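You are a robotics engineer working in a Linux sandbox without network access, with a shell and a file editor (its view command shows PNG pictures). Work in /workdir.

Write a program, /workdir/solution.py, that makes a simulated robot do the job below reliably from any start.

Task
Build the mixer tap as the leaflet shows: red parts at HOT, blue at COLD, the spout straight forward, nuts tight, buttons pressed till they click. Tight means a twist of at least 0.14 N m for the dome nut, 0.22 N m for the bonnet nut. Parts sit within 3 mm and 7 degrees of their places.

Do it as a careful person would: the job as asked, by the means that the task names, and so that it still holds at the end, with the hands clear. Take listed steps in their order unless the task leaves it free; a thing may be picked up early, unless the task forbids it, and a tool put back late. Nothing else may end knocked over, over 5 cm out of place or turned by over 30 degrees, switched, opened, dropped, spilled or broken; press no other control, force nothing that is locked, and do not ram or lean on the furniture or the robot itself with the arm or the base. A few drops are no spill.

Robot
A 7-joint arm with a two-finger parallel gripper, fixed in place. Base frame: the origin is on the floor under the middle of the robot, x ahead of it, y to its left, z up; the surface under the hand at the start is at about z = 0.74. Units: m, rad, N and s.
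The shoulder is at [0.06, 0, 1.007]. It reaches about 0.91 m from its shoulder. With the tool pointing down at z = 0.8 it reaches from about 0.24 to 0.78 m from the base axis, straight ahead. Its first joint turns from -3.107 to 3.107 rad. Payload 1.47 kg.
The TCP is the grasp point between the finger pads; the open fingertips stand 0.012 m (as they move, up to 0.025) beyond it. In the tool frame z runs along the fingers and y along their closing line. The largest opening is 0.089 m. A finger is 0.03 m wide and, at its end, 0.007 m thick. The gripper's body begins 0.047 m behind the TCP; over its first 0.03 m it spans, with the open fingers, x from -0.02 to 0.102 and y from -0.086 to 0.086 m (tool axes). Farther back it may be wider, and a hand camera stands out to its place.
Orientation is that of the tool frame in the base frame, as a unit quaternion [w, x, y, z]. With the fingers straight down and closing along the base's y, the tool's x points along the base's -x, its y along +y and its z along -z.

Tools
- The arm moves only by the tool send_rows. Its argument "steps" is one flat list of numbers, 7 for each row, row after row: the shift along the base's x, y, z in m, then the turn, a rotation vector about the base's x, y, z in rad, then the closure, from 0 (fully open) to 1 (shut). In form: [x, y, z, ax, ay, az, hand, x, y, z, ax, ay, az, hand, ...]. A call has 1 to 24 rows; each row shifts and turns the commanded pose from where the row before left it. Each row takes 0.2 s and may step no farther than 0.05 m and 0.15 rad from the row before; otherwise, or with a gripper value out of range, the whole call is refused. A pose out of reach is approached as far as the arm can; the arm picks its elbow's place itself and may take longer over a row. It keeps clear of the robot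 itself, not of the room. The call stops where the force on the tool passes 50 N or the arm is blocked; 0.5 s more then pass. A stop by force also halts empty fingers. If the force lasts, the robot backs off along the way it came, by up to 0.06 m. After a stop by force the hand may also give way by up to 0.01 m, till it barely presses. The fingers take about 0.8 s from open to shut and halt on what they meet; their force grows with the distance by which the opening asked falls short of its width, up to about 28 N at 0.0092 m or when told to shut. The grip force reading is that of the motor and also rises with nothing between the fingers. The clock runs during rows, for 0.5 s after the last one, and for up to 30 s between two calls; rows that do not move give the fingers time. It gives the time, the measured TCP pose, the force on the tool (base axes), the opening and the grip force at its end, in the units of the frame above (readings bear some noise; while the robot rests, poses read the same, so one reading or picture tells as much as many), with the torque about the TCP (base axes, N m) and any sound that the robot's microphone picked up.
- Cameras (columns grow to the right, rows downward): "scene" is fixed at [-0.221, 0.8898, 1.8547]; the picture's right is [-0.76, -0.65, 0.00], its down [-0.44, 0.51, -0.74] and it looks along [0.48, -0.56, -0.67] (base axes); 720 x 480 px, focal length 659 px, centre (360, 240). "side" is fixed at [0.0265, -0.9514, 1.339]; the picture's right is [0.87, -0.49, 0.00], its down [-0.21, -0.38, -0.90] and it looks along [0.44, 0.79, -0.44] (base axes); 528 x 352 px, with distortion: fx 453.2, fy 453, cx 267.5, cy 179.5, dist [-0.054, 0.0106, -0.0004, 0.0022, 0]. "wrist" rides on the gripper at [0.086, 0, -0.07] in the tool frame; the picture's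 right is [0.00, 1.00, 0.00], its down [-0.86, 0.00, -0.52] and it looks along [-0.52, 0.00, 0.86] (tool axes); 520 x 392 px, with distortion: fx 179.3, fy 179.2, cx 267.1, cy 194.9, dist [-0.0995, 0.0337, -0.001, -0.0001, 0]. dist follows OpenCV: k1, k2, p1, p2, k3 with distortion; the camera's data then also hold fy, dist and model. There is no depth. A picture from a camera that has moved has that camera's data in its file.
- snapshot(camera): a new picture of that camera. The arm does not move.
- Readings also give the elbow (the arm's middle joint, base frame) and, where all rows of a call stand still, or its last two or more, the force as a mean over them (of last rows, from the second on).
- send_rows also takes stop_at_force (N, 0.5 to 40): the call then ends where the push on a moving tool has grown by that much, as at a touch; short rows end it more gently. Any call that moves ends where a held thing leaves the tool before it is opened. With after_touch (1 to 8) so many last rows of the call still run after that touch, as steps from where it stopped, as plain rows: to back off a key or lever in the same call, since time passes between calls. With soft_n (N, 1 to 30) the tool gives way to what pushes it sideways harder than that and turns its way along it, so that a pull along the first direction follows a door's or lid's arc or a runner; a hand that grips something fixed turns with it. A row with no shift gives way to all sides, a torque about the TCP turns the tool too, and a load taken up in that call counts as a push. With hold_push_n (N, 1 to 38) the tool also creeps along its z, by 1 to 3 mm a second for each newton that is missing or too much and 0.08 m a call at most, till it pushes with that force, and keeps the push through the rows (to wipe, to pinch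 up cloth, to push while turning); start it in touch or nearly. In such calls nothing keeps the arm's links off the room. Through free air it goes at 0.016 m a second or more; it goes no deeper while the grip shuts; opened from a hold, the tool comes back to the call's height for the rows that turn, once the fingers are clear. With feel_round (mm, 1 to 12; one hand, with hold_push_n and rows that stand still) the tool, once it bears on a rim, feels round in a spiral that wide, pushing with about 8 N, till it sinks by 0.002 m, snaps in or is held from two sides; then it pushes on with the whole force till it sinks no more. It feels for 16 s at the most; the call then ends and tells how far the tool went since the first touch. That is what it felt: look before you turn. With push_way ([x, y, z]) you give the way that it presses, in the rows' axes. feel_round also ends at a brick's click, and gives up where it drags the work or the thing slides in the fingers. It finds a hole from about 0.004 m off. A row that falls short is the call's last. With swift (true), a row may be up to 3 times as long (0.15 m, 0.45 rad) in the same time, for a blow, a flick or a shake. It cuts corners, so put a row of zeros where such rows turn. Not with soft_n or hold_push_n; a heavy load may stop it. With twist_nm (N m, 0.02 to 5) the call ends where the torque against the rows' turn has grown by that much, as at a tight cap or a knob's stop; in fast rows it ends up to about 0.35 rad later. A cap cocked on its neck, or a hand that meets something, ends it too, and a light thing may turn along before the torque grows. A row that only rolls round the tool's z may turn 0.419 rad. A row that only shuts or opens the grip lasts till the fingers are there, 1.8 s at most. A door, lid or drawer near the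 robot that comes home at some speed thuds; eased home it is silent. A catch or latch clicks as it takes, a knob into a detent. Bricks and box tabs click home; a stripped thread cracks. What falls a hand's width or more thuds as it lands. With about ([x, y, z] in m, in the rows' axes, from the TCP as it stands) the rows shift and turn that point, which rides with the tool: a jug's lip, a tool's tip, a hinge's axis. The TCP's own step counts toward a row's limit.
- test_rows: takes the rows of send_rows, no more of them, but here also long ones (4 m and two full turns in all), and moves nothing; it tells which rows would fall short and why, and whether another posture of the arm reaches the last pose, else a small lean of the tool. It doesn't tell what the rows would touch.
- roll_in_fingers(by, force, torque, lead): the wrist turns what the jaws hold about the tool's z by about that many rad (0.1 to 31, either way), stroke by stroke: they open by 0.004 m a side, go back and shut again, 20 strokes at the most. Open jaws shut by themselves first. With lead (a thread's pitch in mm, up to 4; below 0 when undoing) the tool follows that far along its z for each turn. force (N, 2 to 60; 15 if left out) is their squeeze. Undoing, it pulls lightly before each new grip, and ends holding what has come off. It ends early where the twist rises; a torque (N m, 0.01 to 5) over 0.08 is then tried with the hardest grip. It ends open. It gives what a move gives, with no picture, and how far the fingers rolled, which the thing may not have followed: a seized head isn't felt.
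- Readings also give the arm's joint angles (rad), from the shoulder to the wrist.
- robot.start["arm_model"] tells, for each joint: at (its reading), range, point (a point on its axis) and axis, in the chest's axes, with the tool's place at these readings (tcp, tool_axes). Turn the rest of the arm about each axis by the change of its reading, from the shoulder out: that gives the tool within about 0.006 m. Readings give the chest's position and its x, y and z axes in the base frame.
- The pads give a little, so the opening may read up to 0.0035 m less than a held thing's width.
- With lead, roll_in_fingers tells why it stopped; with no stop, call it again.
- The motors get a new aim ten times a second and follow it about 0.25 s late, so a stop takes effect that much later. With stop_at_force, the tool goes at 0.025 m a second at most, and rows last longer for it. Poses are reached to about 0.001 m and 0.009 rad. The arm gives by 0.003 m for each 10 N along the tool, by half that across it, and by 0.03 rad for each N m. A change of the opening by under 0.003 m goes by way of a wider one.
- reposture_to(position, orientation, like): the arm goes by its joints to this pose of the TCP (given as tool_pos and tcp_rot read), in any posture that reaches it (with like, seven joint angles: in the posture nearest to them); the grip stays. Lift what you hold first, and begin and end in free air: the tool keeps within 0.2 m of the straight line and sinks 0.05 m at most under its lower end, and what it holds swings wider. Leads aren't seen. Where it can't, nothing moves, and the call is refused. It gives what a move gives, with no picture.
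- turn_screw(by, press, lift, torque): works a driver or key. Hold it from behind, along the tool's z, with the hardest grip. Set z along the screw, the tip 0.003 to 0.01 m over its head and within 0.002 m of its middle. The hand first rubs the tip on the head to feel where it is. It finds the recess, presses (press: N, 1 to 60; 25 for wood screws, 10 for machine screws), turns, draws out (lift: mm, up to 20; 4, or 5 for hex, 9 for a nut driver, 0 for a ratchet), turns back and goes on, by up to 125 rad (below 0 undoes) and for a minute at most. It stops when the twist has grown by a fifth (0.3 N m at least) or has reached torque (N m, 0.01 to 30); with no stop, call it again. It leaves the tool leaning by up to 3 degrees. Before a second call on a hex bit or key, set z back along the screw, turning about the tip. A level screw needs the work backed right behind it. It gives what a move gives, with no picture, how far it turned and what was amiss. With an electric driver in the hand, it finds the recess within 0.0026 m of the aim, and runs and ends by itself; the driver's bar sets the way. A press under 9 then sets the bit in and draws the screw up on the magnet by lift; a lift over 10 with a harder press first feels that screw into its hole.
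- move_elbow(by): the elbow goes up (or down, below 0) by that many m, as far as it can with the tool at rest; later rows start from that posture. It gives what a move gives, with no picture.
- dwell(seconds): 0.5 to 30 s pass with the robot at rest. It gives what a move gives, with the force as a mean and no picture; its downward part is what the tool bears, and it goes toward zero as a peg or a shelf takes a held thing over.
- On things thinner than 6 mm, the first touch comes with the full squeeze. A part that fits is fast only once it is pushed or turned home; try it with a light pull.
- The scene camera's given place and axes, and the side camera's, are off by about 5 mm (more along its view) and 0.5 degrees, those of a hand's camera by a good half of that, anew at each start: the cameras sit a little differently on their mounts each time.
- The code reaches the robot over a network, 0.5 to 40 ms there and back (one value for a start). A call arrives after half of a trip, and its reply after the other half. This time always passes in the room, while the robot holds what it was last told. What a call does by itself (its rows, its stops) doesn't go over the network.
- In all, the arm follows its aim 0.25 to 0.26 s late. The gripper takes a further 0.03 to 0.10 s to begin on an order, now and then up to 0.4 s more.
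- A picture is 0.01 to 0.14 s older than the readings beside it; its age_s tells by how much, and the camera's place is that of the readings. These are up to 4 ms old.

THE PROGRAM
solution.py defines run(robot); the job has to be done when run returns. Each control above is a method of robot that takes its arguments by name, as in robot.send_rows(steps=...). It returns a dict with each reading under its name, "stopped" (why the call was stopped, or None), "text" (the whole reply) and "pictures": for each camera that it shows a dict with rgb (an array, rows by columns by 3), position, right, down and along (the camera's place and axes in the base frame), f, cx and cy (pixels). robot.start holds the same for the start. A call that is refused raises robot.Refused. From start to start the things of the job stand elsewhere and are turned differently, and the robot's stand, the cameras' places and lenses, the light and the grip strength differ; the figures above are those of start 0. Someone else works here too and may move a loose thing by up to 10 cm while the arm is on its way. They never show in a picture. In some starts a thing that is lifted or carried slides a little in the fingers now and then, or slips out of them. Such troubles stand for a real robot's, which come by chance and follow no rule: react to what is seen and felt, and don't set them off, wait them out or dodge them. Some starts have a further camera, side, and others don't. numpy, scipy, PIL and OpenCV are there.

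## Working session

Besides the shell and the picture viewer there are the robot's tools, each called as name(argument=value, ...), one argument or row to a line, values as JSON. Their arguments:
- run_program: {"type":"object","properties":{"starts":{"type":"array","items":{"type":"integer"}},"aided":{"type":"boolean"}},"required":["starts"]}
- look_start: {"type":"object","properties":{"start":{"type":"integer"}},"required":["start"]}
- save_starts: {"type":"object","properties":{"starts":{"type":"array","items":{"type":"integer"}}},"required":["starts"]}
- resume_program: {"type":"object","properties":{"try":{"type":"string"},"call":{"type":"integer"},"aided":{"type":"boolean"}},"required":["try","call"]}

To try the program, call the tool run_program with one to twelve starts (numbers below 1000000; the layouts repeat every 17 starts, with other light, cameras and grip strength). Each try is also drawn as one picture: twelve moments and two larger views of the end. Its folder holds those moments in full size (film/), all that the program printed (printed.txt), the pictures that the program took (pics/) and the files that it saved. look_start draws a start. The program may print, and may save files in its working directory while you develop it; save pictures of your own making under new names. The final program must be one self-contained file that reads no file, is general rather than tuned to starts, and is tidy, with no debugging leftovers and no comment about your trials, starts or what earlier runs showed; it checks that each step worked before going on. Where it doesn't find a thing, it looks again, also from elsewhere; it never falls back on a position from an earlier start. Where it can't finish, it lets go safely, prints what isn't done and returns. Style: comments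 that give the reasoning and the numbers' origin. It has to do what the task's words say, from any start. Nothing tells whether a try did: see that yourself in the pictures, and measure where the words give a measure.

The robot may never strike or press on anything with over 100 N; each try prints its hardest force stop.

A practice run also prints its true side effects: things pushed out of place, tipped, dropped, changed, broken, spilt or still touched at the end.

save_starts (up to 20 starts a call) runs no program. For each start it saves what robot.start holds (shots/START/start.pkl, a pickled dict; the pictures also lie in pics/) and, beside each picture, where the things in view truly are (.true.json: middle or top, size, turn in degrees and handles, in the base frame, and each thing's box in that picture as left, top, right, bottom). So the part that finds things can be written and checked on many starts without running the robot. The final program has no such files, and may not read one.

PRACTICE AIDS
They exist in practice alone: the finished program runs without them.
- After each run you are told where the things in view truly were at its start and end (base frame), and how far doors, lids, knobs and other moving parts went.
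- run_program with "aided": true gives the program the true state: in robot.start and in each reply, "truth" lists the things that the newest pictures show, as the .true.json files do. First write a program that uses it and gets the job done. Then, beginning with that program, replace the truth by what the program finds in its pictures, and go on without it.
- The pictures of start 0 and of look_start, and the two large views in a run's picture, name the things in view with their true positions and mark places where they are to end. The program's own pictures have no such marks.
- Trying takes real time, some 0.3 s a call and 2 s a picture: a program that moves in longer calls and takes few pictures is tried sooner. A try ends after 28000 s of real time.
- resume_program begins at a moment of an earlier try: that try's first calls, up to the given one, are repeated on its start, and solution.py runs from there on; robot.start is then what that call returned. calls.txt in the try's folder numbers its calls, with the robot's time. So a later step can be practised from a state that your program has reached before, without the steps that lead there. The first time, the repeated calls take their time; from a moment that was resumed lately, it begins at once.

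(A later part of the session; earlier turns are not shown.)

```bash
cd /workdir/w; wc -l src/*.py; cat mk.sh; cat src/a_base.py
```

```text
  271 src/a_base.py
  249 src/b_view.py
  418 src/c_parts.py
  314 src/d_see.py
  576 src/e_job.py
 1828 total
#!/bin/bash
cd /workdir/w
case $1 in
 drop) (cat src/*.py dev_tail.py; echo "SEED = ${2:-0}"; cat drop_tail.py) > ../solution.py;;
 dev) cat src/*.py dev_tail.py > ../solution.py;;
 final) cat src/*.py | grep -v '#D$' > ../solution.py;;
esac
python3 -m py_compile ../solution.py && wc -l ../solution.py
"""Builds the mixer tap in the leaflet's order.

The hand's camera does all fine looking. It is first calibrated on the tap body, whose shape is
known. Then the table is surveyed, and each part is looked at again just before it is taken.
Lengths are in m, angles in rad, forces in N, all in the base frame unless a comment says otherwise.
"""
from contextlib import suppress
from dataclasses import dataclass, replace
from functools import cached_property, lru_cache
from itertools import product

import cv2
import numpy as np
from scipy.optimize import least_squares, linear_sum_assignment
from scipy.spatial.transform import Rotation as Rot

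TABLE = 0.74
UP = np.array([0.0, 0.0, 1.0])


class Trouble(Exception):
    """A step did not work out; the text says what was seen or felt."""


class Slip(Trouble):
    """What was held has left the fingers."""


# ---------------------------------------------------------------------------------------------
# Geometry
# ---------------------------------------------------------------------------------------------

def wrap(angle):
    return (angle + np.pi) % (2 * np.pi) - np.pi


def heading(angle):
    """Level unit vector(s) at that angle from x."""
    return np.stack([np.cos(angle), np.sin(angle), np.zeros(np.shape(angle))], -1)


def about_z(angle):
    return Rot.from_rotvec(angle * UP)


def at_height(point, z):
    return np.array([point[0], point[1], z])


def level_gap(a, b):
    return float(np.hypot(a[0] - b[0], a[1] - b[1]))


def circle(centre, radius, count):
    """Points on a level circle, and the outward direction at each."""
    outward = heading(np.arange(count) * 2 * np.pi / count)
    return np.asarray(centre) + radius * outward, outward


# ---------------------------------------------------------------------------------------------
# The arm
# ---------------------------------------------------------------------------------------------

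SHOULDER = np.array([0.06, 0.0, 1.007])
UPPER_ARM, FOREARM = 0.2977, 0.3512
ARM_LENGTH = UPPER_ARM + FOREARM - 0.004   # the last few mm would take a jerk of the elbow
FULL_OPENING = 0.0885
FINGERS_DOWN = Rot.from_matrix(np.diag([1.0, -1.0, -1.0]))
# Joint 7 reads about azimuth minus face and ends at +-3.05; the rest is left for the elbow's swing.
ROLL_LIMIT = 2.7


def azimuth(point):
    return np.arctan2(point[1] - SHOULDER[1], point[0] - SHOULDER[0])


def tool_frame(face, lean=0.0, towards=None):
    """Fingers down with the camera on the side `face`, then swung by `lean` towards `towards`."""
    towards = face if towards is None else towards
    return Rot.from_rotvec(lean * heading(towards - np.pi / 2)) * about_z(face) * FINGERS_DOWN


def face_of(frame):
    _, _, z, w = (frame * FINGERS_DOWN.inv()).as_quat()
    return wrap(2 * np.arctan2(z, w))


def tip_length(opening):
    """How far the fingertips stand beyond the TCP: they move on an arc (measured on the table)."""
    return np.interp(opening, [0, 0.018, 0.036, 0.0525, 0.0708, FULL_OPENING],
                     [0.0244, 0.0253, 0.0245, 0.0225, 0.0185, 0.0123])


def posture(point, frame):
    """How the arm stands for that pose of the tool if its elbow is up.

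    Returns the way from the shoulder to the wrist's centre, the sines of the wrist's bend towards
    the robot and sideways, and joint 7. The lengths are those of the arm model.
    """
    x, y, along = frame.as_matrix().T
    outward = heading(azimuth(point))
    dip, inwards = 0.0, 1.0
    for _ in range(3):   # the wrist's centre lies beside the tool's axis, on the forearm's side
        forearm = np.cos(dip) * outward - np.sin(dip) * UP if inwards > 0.1 else outward
        aside = forearm - along * (forearm @ along)
        aside /= np.linalg.norm(aside)
        way = point - 0.247 * along - 0.076 * aside - SHOULDER
        span, outward = np.linalg.norm(way), heading(np.arctan2(way[1], way[0]))
        at_wrist = np.arccos(min((span ** 2 + FOREARM ** 2 - UPPER_ARM ** 2) / (2 * span * FOREARM), 1))
        dip = at_wrist + 0.2225 - np.arcsin(way[2] / span)
        inwards = -along @ (np.sin(dip) * outward + np.cos(dip) * UP)
    return way, (inwards, along @ np.cross(UP, outward)), np.arctan2(-aside @ y, aside @ x)


def reachable(point, frame):
    """Not too far, not so near that the arm is in its own way, and within joint 7's range. The wrist
    may get straight only in the plane of the arm; else it flips over and its joints run out."""
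    way, (inwards, sideways), joint_7 = posture(point, frame)
    return (np.linalg.norm(way) <= ARM_LENGTH and way @ heading(azimuth(point)) > 0.13
            and inwards > (0.15 if abs(sideways) > 0.08 else -0.35) and abs(joint_7) < ROLL_LIMIT)


def roll_of(point, frame, joint_7):
    """Azimuth minus face, counted on as joint 7 does."""
    return joint_7 + wrap(azimuth(point) - face_of(frame) - joint_7)


def lean_of(point, frame):
    """The swing from fingers down, as a rotation vector in the axes of the arm's plane."""
    swing = frame * tool_frame(face_of(frame)).inv()
    return about_z(-azimuth(point)).apply(swing.as_rotvec())


class Arm:
    """Sends rows and keeps track of the commanded pose, from which the next rows count."""

    def __init__(self, robot):
        self.robot = robot
        self.reading = robot.start
        self.aim, self.aim_frame = self.position, self.frame
        self.closure = 0.0
        self.heard = ""

    @property
    def position(self):
        return np.array(self.reading["tool_pos"], float)

    @property
    def frame(self):
        w, x, y, z = self.reading["tcp_rot"]
        return Rot.from_quat([x, y, z, w])

    @property
    def opening(self):
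        return self.reading["opening"]

    @property
    def roll(self):
        return roll_of(self.aim, self.aim_frame, self.reading["joint angles"][6])

    def send(self, rows, **options):
        """Runs rows of (shift, turn); returns why they were stopped, or None."""
        rows = np.array(rows, float)
        for first in range(0, len(rows), 24):
            batch = rows[first:first + 24]
            steps = np.column_stack([batch, np.full(len(batch), self.closure)])
            self.reading = self.robot.send_rows(steps=steps.ravel().tolist(), **options)
            text, stopped = self.reading["text"], self.reading["stopped"]
            self.heard += " ".join(line for line in text.split("\n") if line.startswith("heard"))
            shift = batch[:, :3].sum(0)
            if "row's line" in text and shift.any():
                way = shift / np.linalg.norm(shift)
                self.aim = self.aim + way * (way @ (self.position - self.aim))
            elif stopped or "measured one" in text or "out of reach" in text:
                self.aim, self.aim_frame = self.position, self.frame
                if "left the tool" in (stopped or ""):
                    raise Slip("a part slipped out of the fingers")
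                return stopped or "out of reach"
            else:
                self.aim = self.aim + shift
                for row in batch:
                    self.aim_frame = Rot.from_rotvec(row[3:]) * self.aim_frame
            if stopped:
                return stopped
        return None

    def shift(self, by, step=0.048, **options):
        """A straight move with the tool's direction kept."""
        count = max(1, int(np.ceil(np.linalg.norm(by) / step)))
        return self.send([[*(np.asarray(by) / count), 0, 0, 0]] * count, **options)

    def feel(self, by, force=5, **options):
        """A slow move that ends at a touch; returns whether it did.

        Short rows are reached to half a mm, three times as exactly as long ones. So the reading then
        also puts right the record of the commanded pose, which each stop upsets a little.
        """
        stopped = self.shift(by, 0.005, stop_at_force=force, **options)
        if stopped and "force" not in stopped:
            raise Trouble(f"a slow move was stopped: {stopped}")
        if not stopped:
            error = self.position - self.aim
            self.aim = self.aim + error * (1.0 if np.linalg.norm(error) > 0.002 else 0.6)
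            self.aim_frame = self.frame
        return bool(stopped)

    def path(self, point, frame, height=0.0):
        """Poses from the commanded one to this: up to `height` if it is lower, across, and down.

        They run round the robot, not past it, and roll the way that keeps joint 7 off its ends.
        """
        face, start = face_of(self.aim_frame), self.aim
        swing = azimuth(point) - azimuth(start)
        turn = swing - (roll_of(point, frame, posture(point, frame)[2]) - self.roll)
        leans = lean_of(start, self.aim_frame), lean_of(point, frame)
        radii = level_gap(start, SHOULDER), level_gap(point, SHOULDER)
        levels = max(start[2], height), max(point[2], height)

        def pose(t):
            outward, radius = heading(azimuth(start) + t * swing), np.interp(t, (0, 1), radii)
            place = at_height(SHOULDER + radius * outward, np.interp(t, (0, 1), levels))
            lean = about_z(azimuth(place)).apply((1 - t) * leans[0] + t * leans[1])
            turned = Rot.from_rotvec(lean) * tool_frame(face + t * turn)
            while np.linalg.norm(posture(place, turned)[0]) > ARM_LENGTH:
                place = place - 0.003 * outward   # the higher it goes, the less far it reaches
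            return place, turned

        length = np.linalg.norm([radii[1] - radii[0], swing * max(radii), levels[1] - levels[0]])
        rate = max((pose(t)[1] * pose(t + 0.1)[1].inv()).magnitude() / 0.1 for t in (0, 0.9))
        across = [pose(t) for t in np.linspace(0, 1, int(max(length / 0.047, rate / 0.14)) + 2)]

        def leg(a, b, held):
            return [(p, held) for p in np.linspace(a, b, int(np.linalg.norm(b - a) / 0.045) + 2)]

        # A corner is in the list twice; the pause keeps the lagging arm from cutting it.
        return leg(start, across[0][0], self.aim_frame), across, leg(across[-1][0], point, frame)

    def follow(self, legs):
        poses = [pose for leg in legs for pose in leg]
        rows = []
        for (p, a), (q, b) in zip(poses, poses[1:]):
            turn = b * a.inv()
            count = int(max(np.linalg.norm(q - p) / 0.0495, turn.magnitude() / 0.149)) + 1
            rows += [np.concatenate([q - p, turn.as_rotvec()]) / count] * count
        moving = np.abs(rows).max(1) > 1e-6
        stopped = self.send([row for i, row in enumerate(rows)
                             if moving[i] or (i and moving[i - 1] and moving[i:].any())] or rows[:1])
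        if stopped:
            raise Trouble(f"a free move was stopped: {stopped}")

    def take_over(self, reading):
        """After a control that moves the arm in its own way."""
        self.reading = reading
        self.aim, self.aim_frame = self.position, self.frame

    def repose(self, point, frame):
        """Goes there by the joints, to the plain posture: joints 3 and 5 then read nil."""
        self.take_over(self.robot.reposture_to(
            position=list(point), orientation=list(np.roll(frame.as_quat(), 1)),
            like=[azimuth(point), 0, 0, 1.7, 0, 1.7, posture(point, frame)[2]]))

    def set_opening(self, opening):
        """Takes effect with the next rows."""
        self.closure = float(np.clip(1 - opening / FULL_OPENING, 0, 1))

    def grip(self, opening):
        """Moves only the fingers; 0 shuts them with their full force."""
        self.set_opening(opening)
        self.send(np.zeros((1, 6)))
```

```bash
cd /workdir/w; cat src/b_view.py src/c_parts.py
```

```text
# ---------------------------------------------------------------------------------------------
# Pictures
# ---------------------------------------------------------------------------------------------

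# Mean and spread of log(red / green), log(blue / green) and log(green), each less the table's own
# nearby, which takes out the light and the camera's cast. Measured on the things themselves.
COLOURS = {
    "table": ((0.0, 0.0, -0.1), (0.035, 0.035, 0.22)),
    "black": ((0.11, 0.10, -0.5), (0.06, 0.06, 0.6)),
    "white": ((0.13, 0.10, 0.55), (0.06, 0.07, 0.35)),
    "chrome": ((0.14, 0.09, 0.3), (0.06, 0.07, 0.5)),
    "brass": ((0.32, -0.7, 0.0), (0.13, 0.35, 0.8)),
    "wood": ((0.37, -0.33, 0.0), (0.08, 0.2, 0.6)),
    "red": ((1.1, -0.05, -0.7), (0.3, 0.13, 0.6)),
    "blue": ((-0.43, 0.55, -0.2), (0.22, 0.17, 0.6)),
}


def likeness(tones, colour):
    """From 1 at the colour's mean, by a half at two spreads from it, to 0."""
    mean, spread = np.float32(COLOURS[colour])[:, :tones.shape[-1]]
    return 1 / (1 + (np.square((tones - mean) / spread).sum(-1) / 4) ** 2)


class View:
    """A picture with its camera. `mount` is the camera's error: shift and turn in its own axes.
    `fingers` are the corners of the boxes that hide part of the picture."""

    def __init__(self, picture, mount=np.zeros(6), fingers=()):
        self.picture = picture  #D
        self.rgb = picture["rgb"].astype(np.float32)
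        axes = np.column_stack([picture["right"], picture["down"], picture["along"]])
        self.given = np.array(picture["position"], float), Rot.from_matrix(axes).as_matrix()
        self.focal = np.array([picture["f"], picture.get("fy", picture["f"])])
        self.centre = np.array([picture["cx"], picture["cy"]]) - 0.5  # counted from a pixel's edge
        self.lens = np.array(picture.get("dist", np.zeros(5)), float)
        self.remount(mount)
        self.hidden = np.zeros((800, 800), np.uint8)   # by slope of the line of sight, -2 to 2
        for box in fingers:
            cv2.fillConvexPoly(self.hidden, cv2.convexHull(np.int32(200 * self.slopes(box) + 400)), 1)
            self.hidden[540:] = 1   # the gripper's body
        self.hidden = cv2.dilate(self.hidden, np.ones((13, 13)))

    def remount(self, mount):
        place, axes = self.given
        self.eye = place + axes @ mount[:3]
        self.axes = axes @ Rot.from_rotvec(mount[3:]).as_matrix()

    def slopes(self, points):
        local = (np.asarray(points) - self.eye) @ self.axes
        return np.where(local[..., 2:] > 1e-3, local[..., :2] / np.maximum(local[..., 2:], 1e-3), -9)

    def project(self, points):
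        """Pixels of the points; far outside the picture for what is beside or behind the camera."""
        x, y = np.moveaxis(np.clip(self.slopes(points), -3, 3), -1, 0)
        k1, k2, p1, p2, k3 = self.lens
        r2 = x * x + y * y
        gain = np.where(r2 < 5, 1 + r2 * (k1 + r2 * (k2 + r2 * k3)), 9)
        bent = np.stack([x * gain + 2 * p1 * x * y + p2 * (r2 + 2 * x * x),
                         y * gain + p1 * (r2 + 2 * y * y) + 2 * p2 * x * y], -1)
        return bent * self.focal + self.centre

    def shows(self, points):
        """Whether the points are in the picture and clear of the fingers."""
        pixels, cells = self.project(points), np.int32(np.clip(200 * self.slopes(points) + 400, 0, 799))
        inside = ((pixels > 3) & (pixels < np.array(self.rgb.shape[1::-1]) - 4)).all(-1)
        return inside & (self.hidden[cells[..., 1], cells[..., 0]] == 0)

    def sample(self, image, pixels, how=cv2.INTER_LINEAR):
        return cv2.remap(image, pixels.astype(np.float32), None, how)

    def tones(self, points, seen):
        """The colours at a grid of points, as in COLOURS, with the table's typical hue taken off.
        The greenest fifth of what is seen is sure to be table."""
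        image = cv2.GaussianBlur(self.sample(self.rgb, self.project(points)), (0, 0), 0.6)
        red, green, blue = cv2.split(np.log(image + 4))
        hues = np.dstack([red - green, blue - green])
        if seen.any():
            greenest = np.argsort(hues[seen].max(1))[:seen.sum() // 5 + 1]
            hues -= np.median(hues[seen][greenest], axis=0)
        return np.dstack([hues, green])

    def normals(self, points, ways):
        along = self.project(points + 1e-4 * ways) - self.project(points)
        return along[:, ::-1] * [1, -1] / (np.linalg.norm(along, axis=1, keepdims=True) + 1e-9)

    @cached_property
    def crests(self):
        """Where edges run, as the products of the gradient's two parts, scaled so that a faint edge
        counts nearly as much as a highlight's. Hue is stressed: grey may be as bright as the table."""
        red, green, blue = cv2.split(cv2.GaussianBlur(self.rgb, (0, 0), 0.7))
        smooth = np.dstack([1.5 * green, 3 * (red - green), 3 * (blue - green)])
        x, y = (cv2.Sobel(smooth, -1, *order) / 8 for order in ((1, 0), (0, 1)))
        products = np.dstack([(x * x).sum(2), (x * y).sum(2), (y * y).sum(2)])
        return products / (cv2.dilate(products[..., 0] + products[..., 2], np.ones((3, 3))) + 30)[..., None]

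    def support(self, points, ways):
        """How well edges follow each of several like outlines (outlines, points, 3), from 0 to 1."""
        x, y = self.normals(points[len(points) // 2], ways).T
        crests = self.sample(self.crests, self.project(points))
        return (crests * np.column_stack([x * x, 2 * x * y, y * y])).sum(2).mean(1)

    def edges(self, points, ways, reach):
        """The best edge within `reach` pixels across an outline, for each of its points.

        Returns the edges' pixels, the outline's normals in the picture and the edges' contrast.
        """
        pixels, normal = self.project(points), self.normals(points, ways)
        offsets = np.arange(-reach - 0.75, reach + 0.76, 0.25)
        profile = self.sample(self.rgb, pixels[:, None] + offsets[:, None] * normal[:, None], cv2.INTER_CUBIC)
        slope = np.linalg.norm(profile[:, 4:] - profile[:, :-4], axis=2)
        before, here, after, offsets = slope[:, :-2], slope[:, 1:-1], slope[:, 2:], offsets[3:-3]
        merit = here * (here > before) * (here >= after) * np.exp(-0.5 * (offsets / reach) ** 2)
        best = np.arange(len(points)), merit.argmax(1)
        curve = np.minimum(before[best] - 2 * here[best] + after[best], -1e-6)
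        offset = offsets[best[1]] + 0.25 * np.clip(0.5 * (before[best] - after[best]) / curve, -1, 1)
        return pixels + offset[:, None] * normal, normal, merit[best] * self.shows(points)


def fit_outline(views, outline, guess, reaches, prior=None):
    """Fits the numbers that place `outline(numbers, view)` to the edges, looking ever closer.

    Returns them with the share of the outline in sight that lies within 0.8 pixels of an edge.
    """
    numbers = np.array(guess, float)
    for reach in reaches:
        found = [view.edges(*outline(numbers, view), reach) for view in views]

        def misfit(trial):
            parts = [((view.project(outline(trial, view)[0]) - pixels) * normal).sum(1)[contrast > 6]
                     for view, (pixels, normal, contrast) in zip(views, found)]
            return np.concatenate(parts + [(trial - guess) * (1.0 if prior is None else prior)])

        numbers = least_squares(misfit, numbers, loss="cauchy", f_scale=reach / 5, x_scale="jac",
                                max_nfev=12).x
    hits = np.sum(np.abs(misfit(numbers)[:-len(numbers)]) < 0.8)
    in_sight = sum(view.shows(outline(numbers, view)[0]).sum() for view in views)
    return numbers, hits / max(in_sight, 1)


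def grid(middle, yaw, reach, step):
    """A level grid of points round `middle`, `reach` far along and across `yaw`."""
    along, across = (np.arange(-round(r / step), round(r / step) + 1) * step for r in reach)
    return (middle + along[:, None, None] * heading(yaw)
            + across[None, :, None] * heading(yaw + np.pi / 2))


# ---------------------------------------------------------------------------------------------
# The tap body
# ---------------------------------------------------------------------------------------------

# Measured in calibrated pictures and by touch. The tap's own axes: u points away from the robot,
# v to the left, from the middle post.
BOARD_HALF = (0.0442, 0.1343)
BOARD_TOP = 0.779
SEAT_V = 0.076
SEAT_RIM = (0.0123, 0.0153)
SEAT_TOP = 0.8322
POST_RADIUS = 0.0066
POST_TOP = 0.8718


@dataclass
class Tap:
    middle: np.ndarray
    yaw: float

    def point(self, u, v, z):
        return at_height(self.middle + about_z(self.yaw).apply([u, v, 0]), z)

    def local(self, points):
        return (np.asarray(points) - self.middle) @ about_z(self.yaw).as_matrix()


def spot_board(views):
    """Where the wooden board is, to a few cm. It is matched as a frame of wood, round the metal
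    in its middle, with green table round that."""
    step = 0.004
    points = grid(np.array([0.4, 0.0, BOARD_TOP]), 0.0, (0.7, 1.0), step)
    wood, table = np.zeros((2, *points.shape[:2]), np.float32)
    for view in views:
        seen = view.shows(points)
        hues = view.tones(points, seen)[..., :2]
        wood += seen * likeness(hues, "wood")
        table += seen * likeness(hues, "table")
    best = (-np.inf, None)
    for yaw in np.radians(np.arange(-90, 90, 3)):
        u, v, _ = np.moveaxis(np.abs(grid(np.zeros(3), -yaw, (0.18, 0.18), step)), -1, 0)
        board = (u < 0.045) & (v < 0.135)
        frame = np.float32(board & ((u > 0.028) | (v > 0.108)))
        border = np.float32(~board & (u < 0.065) & (v < 0.155))
        score = (cv2.filter2D(wood - table, -1, frame / frame.sum())
                 + cv2.filter2D(table, -1, border / border.sum()))
        cell = np.unravel_index(score.argmax(), score.shape)
        if score[cell] > best[0]:
            best = (score[cell], Tap(at_height(points[cell], 0), yaw))
    say('board', best[0] / len(views))  #D
    return best[1]


def tap_outline(tap, eye, fine):
    """The board's upper edges that stand against the table and, if `fine`, the seats and post."""
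    pieces = []
    for axis in (0, 1):
        for side in (-1, 1):
            if side * tap.local(eye)[axis] < BOARD_HALF[axis]:
                points = np.full(((40, 16)[axis], 3), BOARD_TOP)
                points[:, axis] = side * BOARD_HALF[axis]
                points[:, 1 - axis] = np.linspace(-0.92, 0.92, len(points)) * BOARD_HALF[1 - axis]
                pieces.append((points, np.tile(side * np.eye(3)[axis], (len(points), 1))))
    if fine:
        pieces += [circle((0, v, SEAT_TOP), r, 32) for v in (-SEAT_V, SEAT_V) for r in SEAT_RIM]
        pieces.append(circle((0, 0, POST_TOP), POST_RADIUS, 24))
    points, outward = (np.vstack(part) for part in zip(*pieces))
    return points, np.cross(UP, outward)


def fit_tap(views, rough):
    """The tap's place and the camera's mount together, from views with the hand rolled three ways.

    Returns the tap, the mount and the share of the outline that lies on edges.
    """
    numbers = np.array([*rough.middle[:2], rough.yaw, 0, 0, 0, 0, 0, 0])
    # The mount is known to be right to about 3 mm and 0.3 degrees.
    prior = np.array([1, 1, 1, 100, 100, 100, 100, 100, 100])
    for fine, reaches in ((False, (12, 8, 5)), (True, (4, 2.5, 1.5, 1.5))):
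        models = {view: tap_outline(rough, view.eye, fine) for view in views}

        def outline(trial, view):
            view.remount(trial[3:])
            points, ways = models[view]
            turn = about_z(trial[2]).as_matrix().T
            return points @ turn + [trial[0], trial[1], 0], ways @ turn

        numbers, share = fit_outline(views, outline, numbers, reaches, prior)
    return Tap(at_height(numbers, 0), numbers[2]), numbers[3:], share


def read_hot_side(tap, view):
    """The sign of v at the red label; the labels are on the board's front, under the seats."""
    warmth = {}
    for side in (-1, 1):
        label = np.array([[tap.point(-BOARD_HALF[0], side * SEAT_V + v, z) for v in np.linspace(-0.02, 0.02, 20)]
                          for z in np.linspace(0.751, 0.766, 8)])
        red, _, blue = view.sample(view.rgb, view.project(label)).mean((0, 1))
        warmth[side] = red / blue
    return max(warmth, key=warmth.get)


# ---------------------------------------------------------------------------------------------
# The parts, and the room that they and the hand take
# ---------------------------------------------------------------------------------------------

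def lathe(*profile, x=0):
    """Points on a round piece, from pairs of radius and height in mm."""
    return 0.001 * np.vstack([circle((x, 0, z), radius, 48)[0] for radius, z in profile])


def lobes(z, bevel=0, first=0, last=360):
    """Points on a handle's outline at that height in mm, between two angles in degrees."""
    angles = np.radians(np.arange(first, last + 1, 5))
    radii = 18.9 - bevel + 6.1 * np.cos(3 * angles) + 0.9 * np.cos(6 * angles)
    return 0.001 * (heading(angles) * radii[:, None] + z * UP)


def tube(radius, *line):
    """The straight pieces of a tube along a line of (x, z) in mm."""
    line = np.insert(np.array(line, float), 1, 0, axis=1)
    steps = np.diff(line, axis=0)
    rings = []
    for point, way in zip(line, np.gradient(line, np.cumsum([0, *np.linalg.norm(steps, axis=1)]), axis=0)):
        rings.append(0.001 * point + Rot.from_euler("y", np.arctan2(way[0], way[2])).apply(lathe((radius, 0))))
    return [np.vstack(pair) for pair in zip(rings, rings[1:])]


def cuboid(*spans):
    return 0.001 * np.array(list(product(*spans)), float)


@dataclass(frozen=True, eq=False)
class Kind:
    """Sizes are from calibrated pictures, the heights on the tap from touch."""
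    name: str
    radius: float
    height: float
    pieces: list        # (colour, points) of the convex pieces that it is made of
    top_rims: list = ()
    foot_rims: list = ()
    width: float = 0    # between the pads when it is held
    tips: float = 0     # height of the fingertips over its foot when it is held
    catch: float = 0    # its foot goes no lower than this on the tap unless it is well centred
    rest: float = 0     # where its foot comes to rest on the tap (a nut: on the start of its thread)
    push: float = 0     # enough to slide it on, too little to cock it in the fingers

    def __str__(self):
        return self.name

    @property
    def colour(self):
        return next(colour for colour, _ in self.pieces if colour != "mirror")


STEM_TOP = 0.882
RING = Kind(
    "bearing ring", 0.0185, 0.010, [("white", lathe((18.5, 0), (18.5, 10))), ("hole", lathe((9, 5)))],
    [lathe((18.5, 10)), lathe((11.3, 10))], [lathe((18.5, 0)), lathe((11.3, 0))],
    width=0.037, tips=0.002, catch=0.860, rest=0.816, push=4)
SPOUT = Kind(
    "spout", 0.0183, 0.034,
    [("mirror", lathe((18.3, 0), (18.3, 34))), ("chrome", lathe((18.3, 34))), ("mirror", lathe((11.3, 34))),
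     ("mirror", lathe((10.5, 0), (10.5, 13), x=150)),
< truncated lines 312-354 >
...ntre of mass: by the hub it swings down
TUBE_HEIGHT = 0.017       # of the tube's middle there
# One pad lies on a wing's tip and the other across the two other wings, so the hole is off centre.
HANDLE_OFFSET = 0.0055
SPOUT_SPIN = np.radians(87)   # on its side it rests on its hub and its thinner nozzle
SPOUT_PITCH = np.radians(4.5)   # upside down it rests on its hub and the crest of its tube


@dataclass(eq=False)
class Part:
    """`foot` is the middle of its underside. Its own z is its axis, its x the tube or a wing."""
    kind: Kind
    foot: np.ndarray
    frame: Rot

    @property
    def axis(self):
        return self.frame.apply(UP)

    @cached_property
    def yaw(self):
        return np.arctan2(*self.frame.apply([1, 0, 0])[1::-1])

    @property
    def upright(self):
        return self.axis[2] > 0.9

    @property
    def lying(self):
        return abs(self.axis[2]) < 0.5

    def point(self, local):
        return self.foot + self.frame.apply(local)

    def pieces(self):
        """Its pieces where they are, from the lowest up. Chrome shines only where it faces upwards."""
        if self.kind in (DOME, BELL) and not self.upright:
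            depth = self.cloud[:, 2].max() - self.cloud[:, 2]
            return [("mirror", self.cloud), ("chrome", self.cloud[depth < 0.4 * self.kind.radius])]
        placed = [(colour, self.point(points)) for colour, points in self.kind.pieces]
        return sorted(placed, key=lambda piece: round(piece[1][:, 2].mean(), 4))

    @cached_property
    def middles(self):
        return self.point([points.mean(0) for _, points in self.kind.pieces])

    def moved(self, shift, turn):
        return Part(self.kind, shift + turn.apply(self.foot), turn * self.frame)

    def flipped(self):
        """The same outline with the ends exchanged."""
        return Part(self.kind, self.point(self.kind.height * UP), self.frame * Rot.from_rotvec([np.pi, 0, 0]))

    @cached_property
    def cloud(self):
        return self.point(np.vstack([points for _, points in self.kind.pieces]))

    @cached_property
    def solids(self):
        kind, middle = self.kind, self.point([0, 0, self.kind.height / 2])
        if kind is LEAFLET:   # with its stand behind it
            return [solid(self.point([0.1, 0, 0]), self.yaw, (0.1, kind.radius), TABLE + 0.1 * LEAFLET_SLOPE,
                          slope=LEAFLET_SLOPE)]
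        if self.lying or kind is BLOCK:
            yaw = np.arctan2(*self.axis[1::-1]) if self.lying else self.yaw
            points = about_z(-yaw).apply(self.cloud)
            low, high = points.min(0), points.max(0)
            return [solid(about_z(yaw).apply((low + high) / 2), yaw, (high - low)[:2] / 2, high[2])]
        found = [solid(middle, 0, (0, 0), middle[2] + kind.height / 2, rounded=kind.radius)]
        if kind is SPOUT:   # the tube rises to 0.047; fingers fit under it once it is on the tap
            found += [solid(self.point([x, 0, 0]), self.yaw, (half, 0), self.foot[2] + top, 0.009,
                            self.foot[2] - 0.002) for x, half, top in ((0.03, 0.02, 0.035), (0.1, 0.052, 0.047))]
        return found

    def skin(self):
        """Points on its outside, for when it is carried."""
        kind = self.kind
        top = CARTRIDGE_BODY if kind in CARTRIDGES else kind.height
        points = [circle((0, 0, z), kind.radius, 10)[0] for z in (0, top)] + [[[0, 0, kind.height]]]
        if kind is SPOUT:
            points += [[[x, y, 0] for x in np.linspace(0.03, SPOUT_LENGTH, 10) for y in (-0.008, 0.008)]]
        return self.point(np.vstack(points))


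def standing(kind, foot, yaw=0.0):
    return Part(kind, np.array(foot, float), about_z(yaw))


def resting(kind, middle, frame):
    """A part turned like that on the table, with the middle of its axis over `middle`."""
    lowest = min(frame.apply(points)[:, 2].min() for _, points in kind.pieces)
    return Part(kind, at_height(middle - frame.apply(kind.height / 2 * UP), TABLE - lowest), frame)


def laid(kind, middle, towards, spin=np.pi):
    """A part on its side, its top pointing `towards`; `spin` is about its own axis."""
    return resting(kind, middle, Rot.from_euler("ZYZ", [towards, np.pi / 2, spin]))


def settled(part):
    """The part once it has tipped the rest of the way onto its foot, or dropped onto the table."""
    frame = Rot.align_vectors([UP], [part.axis])[0] * part.frame if part.upright else part.frame
    return resting(part.kind, part.point(part.kind.height / 2 * UP), frame)


def solid(middle, yaw, half, top, rounded=0.0, bottom=-1.0, slope=0.0):
    """An upright box with rounded corners; its top may rise along `yaw`."""
    return (middle[0], middle[1], yaw, *half, rounded, top, bottom, slope)


def stray_solid(spot):
    """Room for an unknown thing as large as most of the parts."""
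    return solid(spot, 0, (0, 0), TABLE + 0.03, rounded=0.015)


def clearance(points, solids):
    """The least distance from any of the points to any of the solids."""
    points = np.reshape(points, (-1, 3))
    least, low, high = 1.0, points.min(0), points.max(0)
    for x, y, yaw, half_u, half_v, rounded, top, bottom, slope in solids:
        span = np.hypot(half_u, half_v) + rounded + 0.03
        if x + span < low[0] or x - span > high[0] or y + span < low[1] or y - span > high[1]:
            continue
        dx, dy = points[:, 0] - x, points[:, 1] - y
        u, v = dx * np.cos(yaw) + dy * np.sin(yaw), dy * np.cos(yaw) - dx * np.sin(yaw)
        aside = np.hypot(np.maximum(abs(u) - half_u, 0), np.maximum(abs(v) - half_v, 0)) - rounded
        over = np.maximum((points[:, 2] - top - slope * u) / np.hypot(1, slope), bottom - points[:, 2])
        apart = np.maximum(aside, over) if rounded else np.where(aside > 0, np.maximum(aside, over), over)
        least = min(least, apart.min())
    return least


def finger_boxes(opening):
    """Spans along x, y and z in the tool frame."""
    tip, pad = tip_length(opening), opening / 2
    # A finger thickens towards its joints: (thickness, from, to) behind its tip.
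    finger = ((0.008, 0, 0.02), (0.012, 0.02, 0.04), (0.025, 0.04, 0.052), (0.036, 0.052, 0.065),
              (0.042, 0.065, 0.11))
    return [((-0.015, 0.015), (side * pad, side * (pad + thick)), (tip - to, tip - start))
            for thick, start, to in finger for side in (-1, 1)]


@lru_cache(None)
def hand_skin(opening):
    """Points on the outside of the hand, in the tool frame: fingers, gripper, camera, its strut, the box
    on the gripper's back, wrist."""
    boxes = finger_boxes(opening) + [
        ((-0.02, 0.02), (-0.045, 0.045), (-0.077, -0.047)), ((-0.038, 0.038), (-0.045, 0.045), (-0.13, -0.077)),
        ((0.062, 0.105), (-0.019, 0.019), (-0.13, -0.047)), ((0.038, 0.062), (-0.008, 0.008), (-0.13, -0.09)),
        ((-0.06, -0.038), (-0.021, 0.021), (-0.13, -0.082)), ((-0.065, 0.06), (-0.05, 0.05), (-0.3, -0.13))]
    points = []
    for box in boxes:
        spacing = 0.01 if box[2][1] > -0.1 else 0.03
        counts = [int(np.ceil(abs(b - a) / spacing)) + 1 for a, b in box]
        cells = np.argwhere(np.ones(counts)) / (np.array(counts) - 1)
        on_edge = np.isin(cells, (0, 1)).sum(1) + (cells[:, 2] == 1) >= 2
        points.append(np.array(box)[:, 0] + cells[on_edge] * np.diff(box).T)
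    return np.vstack(points)


@dataclass
class Grasp:
    """A pose of the tool at a part, and how wide the fingers are to close and to come in."""
    part: Part
    point: np.ndarray
    frame: Rot
    width: float
    lean: float = 0.0
    exact: bool = False

    @property
    def opening(self):
        return self.width + 0.012

    def backed(self, by):
        return self.point - by * self.frame.apply(UP)

    def carried_to(self, part):
        """The same hold with the part standing elsewhere."""
        turn = part.frame * self.part.frame.inv()
        return replace(self, part=part, point=part.foot + turn.apply(self.point - self.part.foot),
                       frame=turn * self.frame)

    def righted(self):
        """How the part is turned once the tool has swung back, if that helps to stand it up."""
        part, along = self.part, self.frame.apply(UP)
        if part.kind is SPOUT and not part.upright and self.lean > 0.4:
            # It tips the last 20 degrees by itself; a finger would be under it at the end.
            return Rot.from_rotvec(np.radians(70) / np.sin(self.lean) * np.cross(UP, along)) * part.frame
        if part.lying and along @ part.axis < -0.4:
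            return Rot.from_rotvec(np.pi / 2 * np.cross(part.axis, UP)) * part.frame
        # A handle lies still only on two wings.
        if part.axis[2] < -0.5 and self.lean > 0.8 and (
                part.kind is not HANDLE or np.cos(3 * (face_of(self.frame) - part.yaw)) < -0.95):
            return Rot.from_rotvec(-np.pi / 2 * self.frame.apply([0, 1, 0])) * part.frame
        return None

    def lowest(self):
        return self.point[2] + self.frame.apply(hand_skin(self.opening))[:, 2].min()

    def in_tool(self):
        back = self.frame.inv()
        return self.part.moved(-back.apply(self.point), back)

    def room(self, solids):
        """The open hand's clearance there and on its way in; below 0 if the arm can't get there."""
        if not (reachable(self.point, self.frame) and reachable(self.backed(HOVER), self.frame)):
            return -1.0
        if self.lowest() < TABLE - 0.002:
            return -1.0
        skin = self.frame.apply(hand_skin(self.opening))
        return clearance([self.backed(by) + skin for by in (0, HOVER / 3, HOVER / 1.5, HOVER)], solids)


HOVER = 0.09   # from this far back the camera sees the whole part over the fingertips


def pinch(part, where, width, face, lean, exact):
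    """Takes a part with the fingertips' lowest corner at the height of `where`. The more the tool
    leans, the nearer to that corner the part is held, so that the pads still cover it."""
    frame = tool_frame(face, lean)
    on_pad = -0.012 * np.clip(lean / 0.7, -1, 1)
    lift = (0.015 - abs(on_pad)) * abs(np.sin(lean))
    return Grasp(part, where + lift * UP - frame.apply([on_pad, 0, tip_length(width)]), frame, width,
                 lean, exact)


def grasps(part, lean, exact=False):
    """The ways to take the part with that lean; if `exact`, only those that serve to fit it."""
    kind = part.kind
    if kind is SPOUT:
        # On its foot the tool leans only to reach it; else round the tube, and on its side towards its top.
        found, tube = [], heading(part.yaw)
        ways = ([azimuth(part.foot)] if part.upright else [np.arctan2(*-part.axis[1::-1])] if part.lying
                else [part.yaw - np.pi / 2, part.yaw + np.pi / 2])
        behind = tip_length(kind.width) - (TUBE_HEIGHT - kind.tips if part.upright else 0.006)
        for towards, side in product(ways, (1, -1)):
            along = tool_frame(towards, lean).apply(UP)
            closing = side * np.cross(tube, along) / np.linalg.norm(np.cross(tube, along))
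            frame = Rot.from_matrix(np.column_stack([np.cross(closing, along), closing, along]))
            # With the camera on the nozzle's side, joint 7 could not bring the spout to its place.
            if not exact or frame.apply([1, 0, 0]) @ tube < 0:
                found.append(Grasp(part, part.point([SPOUT_HOLD, 0, TUBE_HEIGHT]) - behind * along, frame,
                                   kind.width, lean, exact))
        return found
    if part.lying:
        faces = np.arctan2(*part.axis[1::-1]) + np.array([np.pi, 0])
    elif kind is HANDLE:
        faces = part.yaw + np.radians(np.arange(30, 360, 60) if exact else np.arange(0, 360, 10))
    else:
        faces = np.radians(np.arange(0, 360, 10))
    found = []
    for face in faces:
        closing = heading(face + np.pi / 2)
        where = part.point([0, 0, 0.7 * CARTRIDGE_BODY if kind in CARTRIDGES else kind.height / 2])
        across = part.cloud @ closing
        if part.lying:   # the pads reach well under its widest line
            where[2] = max(part.cloud[across > across.max() - 1e-4, 2].mean() - 0.008, TABLE + 0.002)
        else:
            where[2] = part.cloud[:, 2].min() + kind.tips
            if kind is HANDLE:
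                where += HANDLE_OFFSET * np.sin(3 * (face - part.yaw)) * closing
            if lean > 0:   # the fingertips are to reach a little past where the pads will touch
                touched = part.cloud[[across.argmin(), across.argmax()]].mean(0)
                where += np.sin(lean) * ((touched - where) @ heading(face) + 0.002) * heading(face)
        found.append(pinch(part, where, np.ptp(across) if part.lying or kind is HANDLE else kind.width,
                           face, lean, exact))
    return found


ENOUGH_ROOM = 0.004   # pose and picture errors together stay well under this
AMPLE_ROOM = 0.015


def best_grasp(candidates, solids, least=ENOUGH_ROOM):
    """The candidate with the most room, up to what is ample, and then with the least roll."""
    rated = [(min(room, AMPLE_ROOM) - 0.001 * abs(wrap(azimuth(g.point) - face_of(g.frame))), i)
             for i, g in enumerate(candidates) if (room := g.room(solids)) >= least]
    return candidates[max(rated)[1]] if rated else None


def next_grasp(part, solids):
    """From straight above if the part stands; else leaning far, so that a swing back rights it."""
    if part.upright:
        return best_grasp(grasps(part, 0.0, True), solids)
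    found = [g for lean in ((0.5, 0.45) if part.kind is SPOUT else (1.1, 1.0)) for g in grasps(part, lean)]
    return best_grasp([g for g in found if g.righted()], solids)


def any_grasp(part, solids, least=ENOUGH_ROOM):
    """Just to move the part: leaning as little as gives room, or as reaches it."""
    found = [grasp for lean in (0.0, 0.3, -0.3, 0.45, 0.6, 0.7, 0.8, 0.9, 1.0, 1.1)
             if (grasp := best_grasp(grasps(part, lean), solids, least))]
    return max(found, key=lambda g: min(g.room(solids), AMPLE_ROOM) - 0.005 * abs(g.lean), default=None)


TABLE_U, TABLE_V = (-0.30, 0.40), 0.62   # the table's edges in the tap's axes; behind it is a wall
# The tap body in mm: boxes by their half sizes along u and v, then its three sockets by their radius.
TAP_BOXES = (((45, 135), 0, 40), ((12, 158), 0, 7), ((26, 102), 40, 52), ((19, 95), 52, 77))
TAP_SOCKETS = ((-SEAT_V, 18, 93), (0, 11, 132), (SEAT_V, 18, 93))


def tap_solids(tap):
    found = [solid(tap.middle, tap.yaw, 0.001 * np.array(half), TABLE + 0.001 * top) for half, _, top in TAP_BOXES]
    found += [solid(tap.point(0, v, 0), 0, (0, 0), TABLE + 0.001 * top, 0.001 * r) for v, r, top in TAP_SOCKETS]
    return found + [solid(tap.point(TABLE_U[1] + 0.1, 0, 0), tap.yaw, (0.1, 1.0), 2.0)]


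def tap_clouds(tap):
    found = [cuboid((-u, u), (-v, v), heights) for (u, v), *heights in TAP_BOXES]
    found += [lathe((r, 70), (r, top)) + [0, v, 0] for v, r, top in TAP_SOCKETS]
    return [tap.point(0, 0, TABLE) + about_z(tap.yaw).apply(points) for points in found]
```

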